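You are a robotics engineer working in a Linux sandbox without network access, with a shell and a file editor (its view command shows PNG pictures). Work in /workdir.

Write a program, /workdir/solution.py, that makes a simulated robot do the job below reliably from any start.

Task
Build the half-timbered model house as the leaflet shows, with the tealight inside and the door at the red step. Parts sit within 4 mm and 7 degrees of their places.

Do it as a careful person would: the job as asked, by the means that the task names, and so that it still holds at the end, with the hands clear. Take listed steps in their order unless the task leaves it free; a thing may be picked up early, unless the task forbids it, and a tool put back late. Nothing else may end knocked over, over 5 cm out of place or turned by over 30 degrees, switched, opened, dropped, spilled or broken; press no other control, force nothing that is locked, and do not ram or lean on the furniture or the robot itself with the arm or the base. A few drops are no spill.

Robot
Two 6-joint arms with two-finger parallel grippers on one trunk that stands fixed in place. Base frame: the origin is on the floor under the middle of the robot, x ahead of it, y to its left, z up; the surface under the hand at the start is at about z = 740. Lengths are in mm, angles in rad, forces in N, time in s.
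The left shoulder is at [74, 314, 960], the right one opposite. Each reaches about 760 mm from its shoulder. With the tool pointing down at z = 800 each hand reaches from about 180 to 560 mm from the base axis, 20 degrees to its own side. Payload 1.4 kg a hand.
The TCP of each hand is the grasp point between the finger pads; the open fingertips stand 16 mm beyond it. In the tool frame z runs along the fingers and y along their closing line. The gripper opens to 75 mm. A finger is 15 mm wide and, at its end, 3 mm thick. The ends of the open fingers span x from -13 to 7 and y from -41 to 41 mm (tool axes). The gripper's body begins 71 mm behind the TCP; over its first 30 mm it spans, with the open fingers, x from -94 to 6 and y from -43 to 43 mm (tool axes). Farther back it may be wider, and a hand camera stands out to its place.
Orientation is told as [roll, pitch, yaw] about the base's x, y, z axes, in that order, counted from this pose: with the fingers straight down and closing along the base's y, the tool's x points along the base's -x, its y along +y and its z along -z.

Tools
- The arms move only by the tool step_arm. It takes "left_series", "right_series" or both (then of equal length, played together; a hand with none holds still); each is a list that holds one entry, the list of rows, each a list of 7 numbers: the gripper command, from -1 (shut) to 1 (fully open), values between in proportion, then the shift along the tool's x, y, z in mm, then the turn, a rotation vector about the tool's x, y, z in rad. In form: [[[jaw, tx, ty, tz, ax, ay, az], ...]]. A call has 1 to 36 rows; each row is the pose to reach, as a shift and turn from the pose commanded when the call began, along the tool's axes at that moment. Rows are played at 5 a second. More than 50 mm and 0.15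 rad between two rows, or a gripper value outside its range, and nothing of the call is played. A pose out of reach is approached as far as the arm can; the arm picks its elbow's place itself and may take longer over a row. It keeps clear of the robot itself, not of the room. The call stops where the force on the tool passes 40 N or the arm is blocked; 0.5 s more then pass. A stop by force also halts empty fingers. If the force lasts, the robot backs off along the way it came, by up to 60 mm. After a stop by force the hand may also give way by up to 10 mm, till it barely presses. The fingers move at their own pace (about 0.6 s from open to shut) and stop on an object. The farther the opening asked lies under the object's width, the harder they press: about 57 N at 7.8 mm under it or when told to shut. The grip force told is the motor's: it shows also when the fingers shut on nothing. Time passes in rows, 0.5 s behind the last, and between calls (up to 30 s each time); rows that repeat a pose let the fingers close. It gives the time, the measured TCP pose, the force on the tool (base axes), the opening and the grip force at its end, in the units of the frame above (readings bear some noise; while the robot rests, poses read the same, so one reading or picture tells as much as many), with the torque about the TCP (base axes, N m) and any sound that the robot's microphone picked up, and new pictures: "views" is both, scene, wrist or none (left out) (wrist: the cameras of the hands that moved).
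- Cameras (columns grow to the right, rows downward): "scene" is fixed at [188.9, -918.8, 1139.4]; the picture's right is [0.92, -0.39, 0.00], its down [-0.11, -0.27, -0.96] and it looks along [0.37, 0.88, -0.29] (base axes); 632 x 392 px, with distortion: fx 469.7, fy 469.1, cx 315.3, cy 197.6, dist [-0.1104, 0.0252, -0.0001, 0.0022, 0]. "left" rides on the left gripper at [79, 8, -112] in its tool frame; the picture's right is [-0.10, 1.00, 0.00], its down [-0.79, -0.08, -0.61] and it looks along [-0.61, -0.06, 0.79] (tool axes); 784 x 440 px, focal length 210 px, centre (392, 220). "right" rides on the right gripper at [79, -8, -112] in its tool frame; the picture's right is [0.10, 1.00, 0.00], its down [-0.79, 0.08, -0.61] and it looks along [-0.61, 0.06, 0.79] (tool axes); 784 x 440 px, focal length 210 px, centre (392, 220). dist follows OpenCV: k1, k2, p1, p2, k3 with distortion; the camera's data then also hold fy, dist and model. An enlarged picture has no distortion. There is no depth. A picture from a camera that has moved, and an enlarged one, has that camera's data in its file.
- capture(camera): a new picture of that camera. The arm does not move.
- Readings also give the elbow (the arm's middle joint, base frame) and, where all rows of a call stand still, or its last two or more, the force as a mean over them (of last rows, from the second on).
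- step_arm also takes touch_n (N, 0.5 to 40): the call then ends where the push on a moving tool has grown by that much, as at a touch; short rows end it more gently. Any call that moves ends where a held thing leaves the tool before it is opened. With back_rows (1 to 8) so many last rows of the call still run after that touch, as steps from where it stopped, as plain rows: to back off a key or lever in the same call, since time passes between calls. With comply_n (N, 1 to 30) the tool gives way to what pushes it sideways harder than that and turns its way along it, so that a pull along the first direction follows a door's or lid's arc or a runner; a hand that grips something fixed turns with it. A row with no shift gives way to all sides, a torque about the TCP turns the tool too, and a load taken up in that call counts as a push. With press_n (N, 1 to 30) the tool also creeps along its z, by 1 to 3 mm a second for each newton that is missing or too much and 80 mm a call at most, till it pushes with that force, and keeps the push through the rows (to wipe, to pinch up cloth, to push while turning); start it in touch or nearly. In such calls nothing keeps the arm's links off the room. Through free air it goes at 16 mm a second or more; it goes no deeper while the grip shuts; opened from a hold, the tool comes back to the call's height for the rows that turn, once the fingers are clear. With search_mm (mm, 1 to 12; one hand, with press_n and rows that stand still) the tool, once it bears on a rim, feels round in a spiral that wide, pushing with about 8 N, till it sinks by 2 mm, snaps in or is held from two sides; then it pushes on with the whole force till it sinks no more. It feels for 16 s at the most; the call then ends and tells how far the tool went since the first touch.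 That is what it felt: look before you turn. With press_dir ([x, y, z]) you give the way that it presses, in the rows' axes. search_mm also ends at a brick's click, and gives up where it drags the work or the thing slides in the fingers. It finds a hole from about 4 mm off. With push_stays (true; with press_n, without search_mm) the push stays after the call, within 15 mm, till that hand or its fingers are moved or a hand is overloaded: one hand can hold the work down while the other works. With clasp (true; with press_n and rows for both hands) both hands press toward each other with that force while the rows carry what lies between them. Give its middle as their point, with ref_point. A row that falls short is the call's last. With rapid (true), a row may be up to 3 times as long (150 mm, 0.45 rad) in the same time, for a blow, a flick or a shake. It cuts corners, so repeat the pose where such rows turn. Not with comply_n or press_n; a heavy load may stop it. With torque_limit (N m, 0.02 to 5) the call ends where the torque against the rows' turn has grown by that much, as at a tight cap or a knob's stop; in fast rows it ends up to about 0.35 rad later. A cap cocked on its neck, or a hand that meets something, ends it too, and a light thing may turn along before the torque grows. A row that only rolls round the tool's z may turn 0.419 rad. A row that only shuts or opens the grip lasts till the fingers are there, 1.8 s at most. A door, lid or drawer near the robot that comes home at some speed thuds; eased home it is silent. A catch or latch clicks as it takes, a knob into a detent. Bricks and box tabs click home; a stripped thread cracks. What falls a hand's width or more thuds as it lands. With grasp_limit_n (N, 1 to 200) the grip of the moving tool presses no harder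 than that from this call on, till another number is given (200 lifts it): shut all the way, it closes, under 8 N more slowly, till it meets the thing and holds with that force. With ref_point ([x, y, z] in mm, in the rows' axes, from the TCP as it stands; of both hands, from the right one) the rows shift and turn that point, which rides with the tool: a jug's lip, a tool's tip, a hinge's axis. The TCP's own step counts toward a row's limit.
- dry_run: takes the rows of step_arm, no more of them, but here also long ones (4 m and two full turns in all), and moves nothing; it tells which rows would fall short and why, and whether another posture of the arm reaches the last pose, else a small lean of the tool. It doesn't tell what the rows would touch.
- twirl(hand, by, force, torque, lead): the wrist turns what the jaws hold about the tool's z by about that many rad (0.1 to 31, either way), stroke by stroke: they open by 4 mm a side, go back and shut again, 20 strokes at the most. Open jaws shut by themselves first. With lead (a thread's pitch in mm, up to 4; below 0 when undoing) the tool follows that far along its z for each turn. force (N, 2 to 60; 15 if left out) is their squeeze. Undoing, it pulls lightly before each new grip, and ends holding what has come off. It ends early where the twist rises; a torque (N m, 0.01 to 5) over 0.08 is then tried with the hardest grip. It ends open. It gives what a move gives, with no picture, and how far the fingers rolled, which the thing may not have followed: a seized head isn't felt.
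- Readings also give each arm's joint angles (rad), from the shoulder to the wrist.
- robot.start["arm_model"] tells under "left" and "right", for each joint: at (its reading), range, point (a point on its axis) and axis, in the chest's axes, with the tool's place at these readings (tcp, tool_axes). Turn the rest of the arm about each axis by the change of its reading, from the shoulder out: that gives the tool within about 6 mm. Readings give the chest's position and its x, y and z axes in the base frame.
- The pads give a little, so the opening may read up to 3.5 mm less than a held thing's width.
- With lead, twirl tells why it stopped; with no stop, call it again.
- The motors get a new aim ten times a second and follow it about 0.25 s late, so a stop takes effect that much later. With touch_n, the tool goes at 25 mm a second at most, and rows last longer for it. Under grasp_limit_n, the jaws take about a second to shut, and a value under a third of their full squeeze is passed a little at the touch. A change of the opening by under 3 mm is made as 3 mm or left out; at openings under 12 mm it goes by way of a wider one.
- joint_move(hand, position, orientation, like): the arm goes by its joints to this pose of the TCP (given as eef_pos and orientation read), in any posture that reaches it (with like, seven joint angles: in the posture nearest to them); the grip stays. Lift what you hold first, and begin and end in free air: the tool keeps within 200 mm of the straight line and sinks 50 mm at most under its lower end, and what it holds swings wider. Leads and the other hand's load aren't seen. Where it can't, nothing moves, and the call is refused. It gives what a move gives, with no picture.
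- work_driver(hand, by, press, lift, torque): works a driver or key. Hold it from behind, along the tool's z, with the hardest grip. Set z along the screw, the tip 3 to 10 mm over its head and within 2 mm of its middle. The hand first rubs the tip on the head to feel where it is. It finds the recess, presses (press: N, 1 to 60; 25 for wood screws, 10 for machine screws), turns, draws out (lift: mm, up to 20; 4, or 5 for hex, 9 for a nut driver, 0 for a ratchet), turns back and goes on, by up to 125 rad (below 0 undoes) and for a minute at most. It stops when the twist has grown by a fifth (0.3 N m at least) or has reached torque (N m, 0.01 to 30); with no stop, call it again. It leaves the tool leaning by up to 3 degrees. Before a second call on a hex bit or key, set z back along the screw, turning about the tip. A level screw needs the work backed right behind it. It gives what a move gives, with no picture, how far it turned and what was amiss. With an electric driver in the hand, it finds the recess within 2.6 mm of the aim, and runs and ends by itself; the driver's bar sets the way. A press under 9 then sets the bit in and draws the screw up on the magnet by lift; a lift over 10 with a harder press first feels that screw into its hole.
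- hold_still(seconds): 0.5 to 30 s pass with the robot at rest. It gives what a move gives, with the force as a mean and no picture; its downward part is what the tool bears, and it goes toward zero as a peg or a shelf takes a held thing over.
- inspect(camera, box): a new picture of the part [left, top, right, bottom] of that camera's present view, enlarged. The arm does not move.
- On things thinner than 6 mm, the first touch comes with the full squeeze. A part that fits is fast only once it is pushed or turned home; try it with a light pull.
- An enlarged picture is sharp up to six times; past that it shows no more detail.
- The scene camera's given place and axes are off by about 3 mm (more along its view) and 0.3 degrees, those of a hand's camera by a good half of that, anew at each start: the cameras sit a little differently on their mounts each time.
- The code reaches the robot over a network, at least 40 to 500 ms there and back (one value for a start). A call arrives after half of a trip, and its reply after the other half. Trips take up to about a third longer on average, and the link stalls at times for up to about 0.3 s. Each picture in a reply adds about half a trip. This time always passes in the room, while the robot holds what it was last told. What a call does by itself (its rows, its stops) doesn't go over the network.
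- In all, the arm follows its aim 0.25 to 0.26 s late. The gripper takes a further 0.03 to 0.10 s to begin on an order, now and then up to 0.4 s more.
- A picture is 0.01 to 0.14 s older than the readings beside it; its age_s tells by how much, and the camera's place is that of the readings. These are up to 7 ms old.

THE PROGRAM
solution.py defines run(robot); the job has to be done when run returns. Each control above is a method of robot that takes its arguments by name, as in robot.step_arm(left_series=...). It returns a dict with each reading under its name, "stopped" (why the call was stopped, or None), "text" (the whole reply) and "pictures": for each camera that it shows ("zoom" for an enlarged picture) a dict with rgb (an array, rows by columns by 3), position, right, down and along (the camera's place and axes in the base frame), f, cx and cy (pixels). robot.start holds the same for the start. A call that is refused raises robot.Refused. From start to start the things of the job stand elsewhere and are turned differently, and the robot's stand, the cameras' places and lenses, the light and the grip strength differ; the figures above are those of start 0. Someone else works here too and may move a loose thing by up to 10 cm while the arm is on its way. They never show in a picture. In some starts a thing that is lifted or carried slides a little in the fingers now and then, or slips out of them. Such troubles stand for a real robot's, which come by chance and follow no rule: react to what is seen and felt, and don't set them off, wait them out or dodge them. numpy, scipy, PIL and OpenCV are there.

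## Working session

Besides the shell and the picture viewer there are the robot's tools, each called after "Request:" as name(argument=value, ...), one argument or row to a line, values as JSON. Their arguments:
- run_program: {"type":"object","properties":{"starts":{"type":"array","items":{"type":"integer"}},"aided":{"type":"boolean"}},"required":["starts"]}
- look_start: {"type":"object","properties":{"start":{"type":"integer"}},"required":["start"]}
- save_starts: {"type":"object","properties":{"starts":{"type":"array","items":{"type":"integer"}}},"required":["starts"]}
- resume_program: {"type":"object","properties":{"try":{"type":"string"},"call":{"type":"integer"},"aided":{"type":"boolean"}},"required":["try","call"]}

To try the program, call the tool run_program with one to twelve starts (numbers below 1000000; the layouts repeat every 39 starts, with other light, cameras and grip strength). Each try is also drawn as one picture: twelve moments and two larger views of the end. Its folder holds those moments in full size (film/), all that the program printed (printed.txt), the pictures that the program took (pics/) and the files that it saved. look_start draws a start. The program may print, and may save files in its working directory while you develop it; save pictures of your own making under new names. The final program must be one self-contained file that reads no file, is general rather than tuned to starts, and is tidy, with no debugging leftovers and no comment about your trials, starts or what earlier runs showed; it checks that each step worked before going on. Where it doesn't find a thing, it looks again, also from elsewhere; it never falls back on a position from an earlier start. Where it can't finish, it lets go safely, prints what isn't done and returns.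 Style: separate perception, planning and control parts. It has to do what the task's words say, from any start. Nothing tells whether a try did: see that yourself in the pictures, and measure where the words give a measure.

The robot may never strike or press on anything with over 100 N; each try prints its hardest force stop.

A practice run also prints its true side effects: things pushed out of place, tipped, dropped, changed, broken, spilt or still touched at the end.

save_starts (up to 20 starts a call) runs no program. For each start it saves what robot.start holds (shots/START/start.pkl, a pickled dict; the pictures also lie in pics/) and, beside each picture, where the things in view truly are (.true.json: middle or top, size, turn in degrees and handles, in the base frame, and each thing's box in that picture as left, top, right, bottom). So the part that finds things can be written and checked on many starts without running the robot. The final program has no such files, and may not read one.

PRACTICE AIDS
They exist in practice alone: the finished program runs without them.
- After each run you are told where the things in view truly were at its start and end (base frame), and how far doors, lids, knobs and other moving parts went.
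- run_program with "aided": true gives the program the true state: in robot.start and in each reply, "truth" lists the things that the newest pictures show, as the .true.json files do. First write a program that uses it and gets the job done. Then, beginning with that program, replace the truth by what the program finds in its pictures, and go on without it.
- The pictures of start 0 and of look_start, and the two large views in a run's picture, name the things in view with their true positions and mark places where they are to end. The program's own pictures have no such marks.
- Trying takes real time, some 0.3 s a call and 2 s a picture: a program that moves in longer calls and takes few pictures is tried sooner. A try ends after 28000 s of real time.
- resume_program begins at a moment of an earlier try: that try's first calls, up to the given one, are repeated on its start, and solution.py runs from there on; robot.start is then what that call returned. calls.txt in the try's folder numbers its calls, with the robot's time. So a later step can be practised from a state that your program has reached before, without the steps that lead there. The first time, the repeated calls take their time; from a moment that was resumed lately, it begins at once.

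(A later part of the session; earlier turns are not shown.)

```bash
cd /workdir && wc -l src/*.py
```

```text
    17 src/00_head.py
   268 src/10_geometry.py
   257 src/20_parts.py
    99 src/25_arm.py
   207 src/30_vision.py
   156 src/35_search.py
   220 src/40_world.py
   188 src/45_sight.py
    70 src/47_ground.py
   170 src/50_room.py
   426 src/55_plan.py
   280 src/56_shove.py
   124 src/57_site.py
   183 src/60_control.py
    71 src/65_crew.py
   198 src/68_lookout.py
   224 src/70_skills.py
   118 src/80_job.py
  3276 total
```

```bash
cd /workdir && cat src/70_skills.py
```

```text
# ======================================================================
# Control: shoving a thing, taking a part, and setting it into its place
# ======================================================================

GENTLE_GRIP, FULL_GRIP = 15, 200
DABS = 15
DAB_DEPTH = 3.8
MOST_TRIM = np.array([2.5, 2.5, 0.03])


class Insertion:
    """Lowers a held part into its seat, dabbing until it finds the way in."""

    def __init__(self, crew, hand, thing, goal):
        self.world, self.arm, self.thing, self.goal = crew.world, crew.arms[hand], thing, goal
        self.way_in = np.r_[ENTRY_SHIFTS.get(thing.kind, (0, 0)), 0.0] if goal.final else np.zeros(3)
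        self.aside, self.trim = self.way_in, np.zeros(3)  # in x, y and yaw: where it aims, and what the arm needs on top
        self.lag = 2.3  # so far the part stays over its command on the way down
        self.misses, self.rng = 0, crew.rng

    @property
    def offset(self):
        return inverse(self.world.seat_pose(self.thing.kind, self.goal)) @ self.thing.pose

    @property
    def height(self):
        return self.offset[2, 3]

    @property
    def foot(self):
        return apply(self.thing.place, (0, 0, self.thing.kind.hull.low[2]))

    def tool_at(self, height):
        x, y, yaw = self.aside + self.trim
        return self.world.seat_pose(self.thing.kind, self.goal) @ flat_pose(x, y, height, yaw) @ inverse(self.thing.place)

    def hover(self, height, **options):
        self.arm.settle(self.tool_at(height), self.foot, **options)

    def lower(self, heights, force=0.0):
        forces = np.outer(np.linspace(0, force, len(heights)), -self.goal.pose[:3, 2])
        self.arm.press([self.tool_at(height - self.lag) for height in heights], forces, self.foot)
        self.world.loosen(self.thing, between_pads(self.thing, 0.3, 0.4 * DEG))
        for touched in self.world.carriers(self.thing.kind):
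            self.world.loosen(touched, spread(0.15, 0.15, 0, 0.15 * DEG, 0.15 * DEG, 0.1 * DEG))
        self.world.loosen(self.goal.support, sliding(self.goal.support, 0.2, 0.1 * DEG))

    def is_past(self, rim):
        return self.height < rim - 1.3

    def is_astray(self):
        return abs(self.offset[0, 3]) > SIDE_PLAY.get(self.thing.kind, np.inf)

    def aim_anew(self, rim):
        """Learns from a dab that met the rim, and aims a little elsewhere."""
        self.misses += 1
        miss = np.r_[self.offset[:2, 3], yaw_of(self.offset)] - self.aside
        self.trim = np.clip(self.trim - 0.4 * np.clip(miss, -MOST_TRIM, MOST_TRIM), -MOST_TRIM, MOST_TRIM)
        self.aside = self.way_in + self.rng.uniform(-1, 1, 3) * (1, 1, 0.008) * min(0.3 * (self.misses - 1), 2.2)
        self.lag = min(self.lag + 0.7 * max(self.height - rim - 0.8, 0), 5.5)

    def dab(self, rim):
        """Comes down lightly on a rim; tells whether the part went past it."""
        top, bottom = np.clip(self.height, rim, rim + 2) + 3 + self.lag, max(rim - DAB_DEPTH, -1.0)
        self.lower(np.r_[top, top, top, np.linspace(top, bottom, 9)[1:], bottom, bottom])
        return self.is_past(rim)

    def sink(self):
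        """Follows the guides down; tells whether the part is near enough home to be let go."""
        stride, force = 5.0, 0.0
        while self.height > 1.5 and force < 4 and not self.is_astray():
            before = self.height
            self.lower(np.linspace(before, max(before - stride, -1.0), 7)[1:], force)
            if self.height < before - min(0.3 * stride, 0.5 * before):
                stride = 16.0
            elif self.height > self.goal.depth - 3:
                return False
            else:
                stride, force = 5.0, force + 1.5
        if self.height > min(0.35 * self.goal.depth + 0.6, 7) or self.is_astray():
            return False
        self.aside = self.aside - 1.2 * self.way_in
        self.lower(np.linspace(self.height, -1.0, 6), 0.7)
        return True


class Builder:
    def __init__(self, crew, lookout):
        self.crew, self.lookout, self.world, self.arms = crew, lookout, crew.world, crew.arms
        self.gripped = 0.0  # the opening at which the fingers last met a part

    def check_place(self, hand, thing, must_show):
        before = thing.pose
        there = self.lookout.locate(hand, thing)
        if there is False or must_show and not there:
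            raise Missing(base_of(thing))
        distance, angle = offset_between(thing.kind, thing.pose, before)
        if distance > 14 or angle > 10 * DEG:
            raise Trouble(f"the {base_of(thing).kind.name} stands elsewhere now")

    def reach_for(self, hand, thing, station, approach):
        """Brings the tool to a pose that is given in a thing's frame."""
        arm, way = self.arms[hand], approach.corners[-1]
        self.crew.make_way_for(hand)
        self.crew.go_to(hand, joints_for(shifted(thing.pose @ station, way), hand.side), approach.opening)
        self.check_place(hand, thing, True)
        above = shifted(thing.pose @ station, way)
        with self.crew.way_out(hand, above):
            arm.glide(above, shifted(thing.pose @ station, unit(way) * 6))
            self.check_place(hand, thing, False)
            arm.settle(thing.pose @ station, within=2.0, tries=2)

    def shove(self, shove):
        """Pushes a thing over the table with the shut fingers, and looks where it has got to."""
        hand, thing, arm = shove.hand, shove.thing, self.arms[shove.hand]
        self.reach_for(hand, thing, shifted(shove.tools[0], 5 * UP), shove.approach)
        first = thing.pose
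        tools = first @ shove.tools
        with contextlib.suppress(Trouble):
            if shove.drags:
                arm.drag(tools, shove.tip)
            else:
                arm.push(tools, shove.tip, 0.6 * thing.kind.weight, min(0.6 * thing.kind.weight, 1.5))
        arm.relax()
        start, end, tip = (apply(tool, shove.tip) for tool in (tools[0], tools[-1], hand.pose))
        share = np.clip((tip - start) @ (end - start) / ((end - start) @ (end - start)), 0, 1.3)
        self.world.reset(thing, None, first @ blend(np.eye(4), shove.path[-1], share), sliding(thing, 4, 4 * DEG, 0.3))
        apart = shifted(hand.pose, 6 * UP if shove.drags else 3 * UP + SHOVE_GAP * unit((tools[-2] - tools[-1])[:3, 3]))
        arm.glide(apart, shifted(apart, shove.retreat.corners[-1]))
        if not self.lookout.locate(hand, thing, (12, 14 * DEG)):
            self.lookout.search(thing)
        if gap(thing.pose, first)[0] < 0.2 * gap(shove.path[-1], np.eye(4))[0]:
            thing.futile.add((hand, shove.contact))

    def take(self, thing, taking):
        """Grips a part and lifts it into free air."""
        hand, arm = taking.hand, self.arms[taking.hand]
        thing.haunts, thing.fumbles = [Goal(thing.support, thing.place, guided_depth(thing))] * (thing.support is not None), 0
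        self.reach_for(hand, thing, taking.station, taking.approach)
        arm.set_jaw(0, grasp_limit_n=GENTLE_GRIP if thing.kind is TEALIGHT else FULL_GRIP)
        if not max(taking.width - 5.5, 1.0) < hand.opening < taking.width + 3:
            arm.set_jaw(taking.approach.opening)
            arm.glide(shifted(hand.pose, taking.approach.corners[-1]))
            self.world.loosen(base_of(thing), sliding(base_of(thing), 4, 4 * DEG))
            raise Missing(thing)
        if thing.support is not None:
            self.world.loosen(thing.support, sliding(thing.support, 1.0, 0.5 * DEG))
        self.world.hand_over(thing, hand)
        self.centre_in_hand(thing, taking)
        self.gripped = hand.opening
        lift = [shifted(hand.pose, corner) for corner in taking.lift.corners]
        with self.crew.way_out(hand, lift[-1]):
            arm.glide(*lift)
        self.check_grip(hand)

    def centre_in_hand(self, thing, taking):
        """The closing fingers have centred the part and set it square between them."""
        slack = gap(taking.grip, taking.station)[1] > 1e-3
        if slack:
            thing.place = inverse(taking.grip) @ taking.station @ thing.place
        self.world.loosen(thing, between_pads(thing, 2.5 if slack else 0.7, (4 if slack else 1) * DEG, 5, 5 * DEG))
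        information = np.linalg.inv(between_pads(thing, 300, 3, 0.3, 0.5 * DEG))
        self.world.absorb(thing, taking.hand, inverse(taking.grip), information)

    def has_grip(self, hand):
        return max(self.gripped - 5.0, 1.0) < hand.opening < self.gripped + 5.0

    def check_grip(self, hand):
        if not self.has_grip(hand):
            raise Trouble(f"the {self.crew.held(hand).kind.name} has left the fingers")

    def set_down(self, thing, setting):
        """Carries a held part to its goal and lets it go there."""
        hand, goal, arm = setting.hand, setting.goal, self.arms[setting.hand]
        thing.haunts, thing.fumbles = [goal] * (goal.support is not None) + thing.haunts[-1:], thing.fumbles + 1
        self.crew.make_way_for(hand)
        self.crew.go_to(hand, joints_for(shifted(goal.pose @ inverse(thing.place), setting.entry.corners[-1]), hand.side))
        self.check_grip(hand)
        if goal.final:
            self.crew.post_watcher(hand, thing, setting)
        self.lookout.sight_work(hand, thing, goal, False)
        if np.any(np.greater(gap(inverse(thing.place), setting.grip), (9, 7 * DEG))):
            raise Trouble(f"the {thing.kind.name} has shifted in the fingers")
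        with self.crew.way_out(hand, *(shifted(goal.pose @ inverse(thing.place), corner) for corner in setting.entry.corners)):
            if goal.support is None:
                self.lay_down(hand, goal.pose @ inverse(thing.place))
            else:
                self.insert(hand, thing, goal, setting.entry)
        arm.relax()
        arm.set_jaw(setting.retreat.opening)
        self.world.hand_over(thing, goal.support)
        arm.glide(shifted(hand.pose, setting.retreat.corners[-1]))
        if goal.support is None:
            level = rot_z(yaw_of(thing.pose @ inverse(goal.pose))) @ goal.pose[:3, :3]
            self.world.reset(thing, None, pose((*thing.pose[:2, 3], goal.pose[2, 3]), level), sliding(thing, 2, 2 * DEG, 0.3))
        else:
            self.lookout.confirm(hand, thing, goal)

    def lay_down(self, hand, tool):
        self.arms[hand].settle(shifted(tool, 2 * ENTRY_GAP * UP), tries=1)
        self.arms[hand].press(shifted(tool, np.outer(np.linspace(2, -3.3, 7), UP)), np.outer(np.linspace(0, 0.5, 7), -UP))

    def insert(self, hand, thing, goal, entry):
        insertion, rims = Insertion(self.crew, hand, thing, goal), [goal.depth]
        if goal.depth > 50 and np.hypot(*np.subtract(*entry.corners)[:2]) < 1:
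            rims = [*PEG_TOPS, goal.depth]
        elif goal.depth > 50:
            self.arms[hand].settle(shifted(insertion.tool_at(0), entry.corners[-1]), insertion.foot, 1.5)
        insertion.hover(rims[0] + 2 * ENTRY_GAP, tries=1)
        missed = None
        for _ in range(DABS + len(rims)):
            self.lookout.sight_work(hand, thing, goal, True)
            self.check_grip(hand)
            if missed is not None:
                insertion.aim_anew(missed)
            rim = next((each for each in rims if not insertion.is_past(each)), goal.depth)
            missed = None if insertion.dab(rim) else rim
            if missed is None and rim == goal.depth:
                if insertion.sink():
                    return
                missed = rim
                if insertion.height < rim - 6:
                    self.arms[hand].glide(insertion.tool_at(rim + ENTRY_GAP))
        raise Trouble(f"the {thing.kind.name} doesn't go into its place")
```

```bash
cd /workdir && cat src/80_job.py src/68_lookout.py src/65_crew.py
```

```text
# ======================================================================
# The job: the leaflet's steps in their order, and what to do when one goes wrong
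# ======================================================================

MOST_SITE_STEPS, MOST_STROKES = 16, 8
MOST_STEPS, MOST_SETBACKS = 30, 10  # for one part


class Job:
    def __init__(self, robot):
        self.crew = Crew(robot)
        self.world, self.planner = self.crew.world, self.crew.planner
        self.lookout = Lookout(self.crew)
        self.builder = Builder(self.crew, self.lookout)
        self.plinth, self.setbacks = self.world.things[0], 0
        self.goals = [(kind, Goal(self.plinth, place, kind.depth, True)) for step in LEAFLET for kind, place in step]

    def open_goals(self):
        filled = [(thing.kind, thing.seat.place) for thing in self.world.things if thing.built]
        return [(kind, goal) for kind, goal in self.goals
                if not any(other is kind and gap(place, goal.place)[0] < 1 for other, place in filled)]

    def attempt(self, step, *arguments):
        """Does a step; after trouble, finds out where things are."""
        lost = None
        try:
            return step(*arguments)
        except Trouble as trouble:
            print(f"Setback: {trouble}.")
            self.setbacks += 1
            if isinstance(trouble, Missing):
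                lost = trouble.thing
        for hand in self.world.hands:
            if self.crew.held(hand) and not self.builder.has_grip(hand):
                lost = self.crew.held(hand)
        return lost and self.attempt(self.lookout.search, lost)

    def carry_out(self, move):
        if isinstance(move, Shove):
            self.builder.shove(move)
        elif isinstance(move, Raking):
            self.builder.take(move.post, move.taking)
            for _ in range(MOST_STROKES):
                if not (shove := plan_fetch(self.planner, move.thing, Pusher(move.taking.hand, move.post.kind, move.post.place))):
                    break
                self.builder.shove(shove)
                self.builder.check_grip(move.taking.hand)
        else:
            self.builder.take(move.thing, move.taking)
            self.builder.set_down(move.thing, move.setting)

    def put_away(self, goals=()):
        """Sets down a part that is still in a hand: at one of the goals, or else on a rest. Tells whether there was one."""
        for hand in self.world.hands:
            if thing := self.crew.held(hand):
                standing = self.planner.standing()
                choices = [[each for kind, goal in goals if kind is thing.kind for each in goal.variants(kind)],
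                           self.planner.rests_for(thing, standing),
                           *(self.planner.table_rests(thing.kind, standing, turn) for turn in (*thing.kind.falls, np.eye(3)))]
                settings = (self.planner.setting_for(hand, thing, each) for each in choices[np.clip(thing.fumbles - 2, 0, 2):])
                if not (setting := next(filter(None, settings), None)):
                    raise Trouble(f"there is no way to set the {thing.kind.name} down")
                self.builder.set_down(thing, setting)
                return True
        return False

    def bring_plinth_nearer(self):
        """Does the next move toward a site where the arms reach the whole house; tells whether it is there."""
        if not self.plinth.known:
            raise Missing(self.plinth)
        if self.put_away():
            return False
        move, site = plan_site(self.planner, self.plinth)
        self.crew.choose_waiting(site)
        if move:
            self.carry_out(move)
        return move is None

    def advance(self, kind, goals):
        """Does the next move toward having a part of this kind built in."""
        if self.put_away([(kind, goal) for goal in goals]):
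            return
        things = [thing for thing in self.world.things if thing.kind is kind and not thing.built]
        for thing in [self.plinth] + things:
            if not thing.known:
                raise Missing(base_of(thing))
        if not (move := plan_move(self.planner, things, goals)):
            raise Trouble(f"there is no way to build the {kind.name} in")
        self.carry_out(move)

    def build(self):
        for _ in range(MOST_SITE_STEPS):
            if self.attempt(self.bring_plinth_nearer):
                break
        steps, least = 0, np.inf
        while left := self.open_goals():
            if len(left) < least:
                steps, self.setbacks, least = 0, 0, len(left)
            if steps >= MOST_STEPS or self.setbacks >= MOST_SETBACKS:
                break
            kind, steps = left[0][0], steps + 1
            self.attempt(self.advance, kind, [goal for each, goal in left if each is kind])

    def finish(self):
        for _ in range(4):
            self.attempt(self.put_away)
        for hand in self.world.hands:
            self.attempt(self.crew.step_aside, hand)
        left = self.open_goals()
        print("Not built in: " + ", ".join(kind.name for kind, _ in left) + "." if left else "The house is built.")


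def run(robot):
    cv2.setNumThreads(1)
    job = Job(robot)
    job.lookout.survey()
    job.build()
    job.finish()
# ======================================================================
# Perception at work: finding the kit, and checking each step
# ======================================================================

SURVEY_POSES = [(-3 * DEG, 270, 1015), (25 * DEG, 370, 1105)]  # lean, reach and height of the tools
LOOK_SPOTS = [(x, y, TABLE_Z) for x in (620, 350) for y in (-400, -50, 100, 450)]
LOOSE_KINDS = (PLINTH, PANEL_RACK, POST_RACK, FRAME, ROOF, ROOF, GABLE, GABLE, RIDGE, CHIMNEY, TEALIGHT)
UNSEEN = pose((0, 0, -5000))
IN_RACK = spread(0.4, 0.4, 0.2, 1 * DEG, 1 * DEG, 2 * DEG)
SEATED = spread(0.6, 0.6, 0.2, 0.5 * DEG, 0.5 * DEG, 1.5 * DEG)
ASTRAY = spread([3] * 3, [5 * DEG] * 3)
SEARCH_RADIUS = 160.0


def sliding(thing, shift, turn, rise=0.0):
    """The doubt that comes of sliding over the table, in the thing's axes."""
    axes = adjoint(pose(rotation=thing.pose[:3, :3].T))
    return axes @ spread(shift, shift, rise, rise / 170, rise / 170, turn) @ axes.T


def between_pads(thing, shift, turn, across=0.0, tilt=0.0):
    """The doubt that comes of sliding between the fingers, in the thing's axes."""
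    axes = adjoint(inverse(thing.place) @ pose((0, 0, PAD)))
    return axes @ spread(shift, across, shift, tilt, turn, tilt) @ axes.T


def corners_of(thing):
    return apply(thing.pose, thing.kind.hull.corners)


def base_of(thing):
    """The thing that stands on the table, with this one on it."""
    return thing if thing.support is None else base_of(thing.support)


def offset_between(kind, place, other):
    """How far the middle of a thing lies from where it would at another pose, and how far it is turned."""
    middle = pose(kind.shape.middle)
    distance, angle = min((gap(place @ middle, other @ turn @ middle) for turn in kind.turns), key=lambda each: each[1])
    if kind.shape.round_about_z:
        angle = np.arccos(min(1.0, place[:3, 2] @ other[:3, 2]))
    return distance, angle


class Lookout:
    def __init__(self, crew):
        self.crew, self.world, self.cameras, self.sight = crew, crew.world, crew.cameras, Sight(crew.world)
        for kind in LOOSE_KINDS:
            thing = self.world.add_thing(kind, None, UNSEEN, ON_TABLE)
            for racked, place in RACKED.get(kind, ()):
                self.world.add_thing(racked, thing, place, IN_RACK)

    def survey(self):
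        """Finds the kit on the table; looks from more places for what doesn't show at first."""
        planner, views = self.crew.planner, []
        for lean, reach, height in SURVEY_POSES:
            for hand, arm in self.crew.arms.items():
                tool = pose(arm_base(hand.side) * [1, 1, 0] + (reach, 0, height), rot_y(-lean) @ FINGERS_DOWN)
                with contextlib.suppress(Trouble):
                    arm.travel([hand.joints, joints_for(tool, hand.side)])
                views.append(self.cameras[hand].wide_view())
                planner.waiting[hand] = hand.joints
        missing = [thing for thing in self.world.things if thing.support is None and not self.sight.find(views, thing)]
        planner.ground = Ground(self.sight, views)
        for spot in LOOK_SPOTS:
            if missing and (view := self.view_from_elsewhere(np.array(spot))):
                missing = [thing for thing in missing if not self.sight.find([view], thing)]
                planner.ground.add(self.sight, [view])

    def view_from_elsewhere(self, spot, distance=380.0, radius=SEARCH_RADIUS):
        """A view of the table round a spot, from a new place each time; None if no hand gets there."""
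        for hand in sorted(self.world.hands, key=lambda hand: hand.side * spot[1] + self.crew.rng.normal(0, 80)):
            last = unit(hand.camera.pose[:3, 3] - spot)
            joints = viewpoint(self.crew.planner.room(hand), self.crew.cover(hand), spot, distance, 55 * DEG, self.crew.rng,
                               lambda q, cameras: 12 * np.maximum(unit(cameras - spot) @ last - 0.8, 0))
            with contextlib.suppress(Trouble):
                if joints is not None:
                    self.crew.make_way_for(hand)
                    self.crew.go_to(hand, joints)
                    return self.view_round(hand, spot, radius)
        return None

    def view_round(self, hand, spot, radius=SEARCH_RADIUS):
        return self.cameras[hand].view_of(np.c_[circle(radius, *spot[:2], 8), np.full(8, TABLE_Z + 30)], 0)

    def looks(self, spot):
        """Views round a spot, if there is one, and then of the whole table; each with the distance to search within."""
        if spot is not None:
            yield [self.view_round(hand, spot) for hand in self.world.hands], SEARCH_RADIUS
        for each, radius in [(spot, SEARCH_RADIUS)] * 3 * (spot is not None) + [(np.array(each), np.inf) for each in LOOK_SPOTS]:
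            if view := self.view_from_elsewhere(each):
                yield [view], radius

    def search(self, thing):
        """Looks for a thing in the seats that it may have dropped into, near where it was, and then everywhere."""
        spot = np.r_[apply(thing.pose, thing.kind.shape.middle)[:2], TABLE_Z] if thing.known else None
        boards = [each for each in self.world.things if each.kind in BOARD_TOPS and each.known and thing.kind.holds]
        floors = Room(None, np.full(MAP_SIZE, TABLE_Z), self.crew.planner.standing([thing] + self.world.riders(thing))).heights
        thing.seat = None
        if thing.kind.holds:
            self.world.reset(thing, None, UNSEEN, ON_TABLE)
        for views, radius in self.looks(spot):
            for goal in thing.haunts:
                if self.shows_at(views, thing, goal, SURE_FIT):
                    return self.accept(thing, goal)
                self.world.reset(thing, None, UNSEEN, ON_TABLE)

            def allowed(points):
                near = spot is None or np.linalg.norm(points[:, :2] - spot[:2], axis=1) < radius
                return near & in_work_area(points) & (look_up(floors, points) > points[:, 2] - 5)

            if self.sight.find(views, thing, allowed, boards) and self.look_closer(thing):
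                return self.crew.planner.ground.add(self.sight, views)
            if thing.kind.holds:
                self.world.reset(thing, None, UNSEEN, ON_TABLE)
        self.world.reset(thing, None, UNSEEN, ON_TABLE)

    def look_closer(self, thing):
        """Measures a part that seems to have fallen from near by, from two sides; tells whether it is there."""
        if stands_on_table(thing.kind, thing.pose) and not thing.kind.slender:
            return True
        views = []
        for _ in range(2):
            view = self.view_from_elsewhere(apply(thing.pose, thing.kind.shape.middle), 240, 80)
            there = view and self.sight.follow(view, thing, spread([4] * 3, [6 * DEG] * 3))
            if there is False:
                return False
            views += [view] * bool(there)
        if views and thing.kind in (CORNER_POST, WALL_POST):
            self.sight.pick_turn(views, thing, np.arange(4 // len(thing.kind.turns)) * np.pi / 2)
        return bool(views)

    def locate(self, hand, thing, leeway=(10, 7 * DEG)):
        """Measures a thing that a hand works on; tells whether it is there, or None if it is hidden."""
        base = base_of(thing)
        view = self.cameras[hand].view_of(np.vstack([corners_of(thing), corners_of(base)]), 10 + leeway[0])
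        there = self.sight.follow(view, base, sliding(base, *leeway))
        if there and base is not thing:
            self.sight.follow(view, thing, least=POOR_FIT)
        return there

    def sight_work(self, hand, thing, goal, close):
        """Measures a held part against the place where it goes, with both cameras."""
        support, corners = goal.support, thing.kind.hull.corners
        foot = corners[corners[:, 2] < 20]
        points = np.vstack([apply(thing.pose, foot if close else corners), apply(goal.pose @ pose((0, 0, goal.depth)), foot)])
        views = [self.cameras[hand].view_of(points if close or support is None else np.vstack([points, corners_of(support)]),
                                            35 if close else 10)]
        if support is not None and self.sight.follow(views[0], support, sliding(support, 8, 5 * DEG)) is False and not close:
            raise Missing(support)
        found = self.sight_part(views[0], thing, goal)
        if goal.final:
            view = self.cameras[self.crew.other(hand)].view_of(np.vstack([points, corners_of(support)]), 10)
            if self.sight.follow(view, support):
                views.append(view)
                found = self.sight_part(view, thing, goal) or found
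        if found is False and support is not None:
            raise Trouble(f"the {thing.kind.name} doesn't show in the hand")
        if goal.final and not close:
            self.review(views)

    def sight_part(self, view, thing, goal):
        """Measures a held part, which may have slid in the fingers, and the parts that it is to rest on."""
        for carrier in self.world.carriers(thing.kind) if goal.final else ():
            self.sight.follow(view, carrier)
        return (self.sight.follow(view, thing, between_pads(thing, 4, 8 * DEG))
                or self.sight.follow(view, thing, between_pads(thing, 9, 22 * DEG)))

    def review(self, views):
        """Looks whether the parts that were built in are still there."""
        for thing in self.world.things:
            if thing.built and self.sight.is_gone(views, thing):
                thing.haunts = [thing.seat]
                raise Missing(thing)

    def shows_at(self, views, thing, goal, least=GOOD_FIT):
        """Takes a part to stand at a goal, and tells whether the views show it there or close by."""
        support = goal.support
        self.world.reset(thing, support, inverse(support.pose) @ self.world.seat_pose(thing.kind, goal), SEATED)
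        return any([self.sight.follow(view, support, sliding(support, 8, 5 * DEG)) is not False
                    and self.sight.follow(view, thing, ASTRAY, least, 0.1) for view in views])

    @staticmethod
    def accept(thing, goal):
        distance, angle = offset_between(thing.kind, thing.pose, goal.pose)
        if distance > 3.5 or angle > 6 * DEG:
            raise Trouble(f"the {thing.kind.name} stands {distance:.1f} mm and {angle / DEG:.0f} degrees off")
        thing.seat = goal if goal.final else None

    def confirm(self, hand, thing, goal):
        """Looks whether a part that was let go stands at its goal."""
        points = np.vstack([corners_of(thing), corners_of(goal.support)])
        views = [self.cameras[each].view_of(points) for each in [hand, self.crew.other(hand)][:1 + goal.final]]
        if not self.shows_at(views, thing, goal):
            raise Missing(thing)
        self.accept(thing, goal)
        if goal.final:
            self.review(views)
# ======================================================================
# Control: both arms, and their ways through free air
# ======================================================================


class Crew:
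    def __init__(self, robot):
        self.world = world = World()
        self.arms = {hand: Arm(robot, world, hand) for hand in map(world.add_hand, ("left", "right"))}
        self.cameras = {hand: Camera(arm) for hand, arm in self.arms.items()}
        self.planner, self.rng = Planner(world), np.random.default_rng(1)

    def other(self, hand):
        return self.world.hands[1 - self.world.hands.index(hand)]

    def held(self, hand):
        return next(iter(self.world.riders(hand)), None)

    def cover(self, hand, opening=None):
        """Points that stand for the hand and what it holds."""
        movers = hand_bodies(hand.opening) + ([] if opening is None else hand_bodies(opening)[:2])
        return cover_of(movers + [(thing.kind.hull, thing.place) for thing in self.world.riders(hand)])

    def go_to(self, hand, joints, opening=None):
        room = self.planner.room(hand, other_joints=[self.other(hand).joints])
        corners, dip = room.route(hand.joints, joints, self.cover(hand, opening), self.rng)
        if dip > TRAVEL_GAP / 2:
            raise Trouble(f"the {hand.name} arm has no clear way")
        self.arms[hand].travel(corners, opening)

    def step_aside(self, hand):
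        """Sends a hand to where it waits and watches."""
        if np.abs(hand.joints - self.planner.waiting[hand]).max() > 0.1:
            self.go_to(hand, self.planner.waiting[hand], None if self.held(hand) else FULL_OPENING)

    def make_way_for(self, hand):
        """Has the other hand step aside; if this one is in its way, this one goes first."""
        try:
            self.step_aside(self.other(hand))
        except Trouble:
            self.step_aside(hand)
            self.step_aside(self.other(hand))

    def post_watcher(self, hand, thing, setting):
        """Has the other hand look at a held part's goal from the side that this hand's camera can't see."""
        watcher, goal = self.other(hand), setting.goal
        tool = goal.pose @ inverse(thing.place)
        postures = [hand.joints] + [joints_for(each, hand.side) for each in (tool, shifted(tool, setting.retreat.corners[-1]))]
        room = self.planner.room(watcher, other_joints=postures)
        screens = [Body(each.kind.hull, each.pose) for each in self.world.things if each.built]
        screens += [Body(shape, shifted(tool, goal.depth * goal.way_out) @ inner) for shape, inner in hand_bodies(hand.opening)[2:]]
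        points = apply(shifted(goal.pose, (goal.depth + ENTRY_GAP) * goal.way_out), self.rng.choice(thing.kind.hull.cover, 10))
        joints = watching_joints(room, points, tool[:3, 1], screens, self.rng)
        if joints is not None:
            with contextlib.suppress(Trouble):
                self.go_to(watcher, joints)

    def choose_waiting(self, house):
        for hand in self.world.hands:
            joints = waiting_joints(self.planner.room(hand), house, np.random.default_rng(0))
            self.planner.waiting[hand] = self.planner.waiting[hand] if joints is None else joints

    @contextlib.contextmanager
    def way_out(self, hand, *tools):
        """On trouble in close quarters, the hand backs out through these poses."""
        try:
            yield
        except Trouble:
            with contextlib.suppress(Trouble):
                self.arms[hand].glide(*tools)
            raise
```

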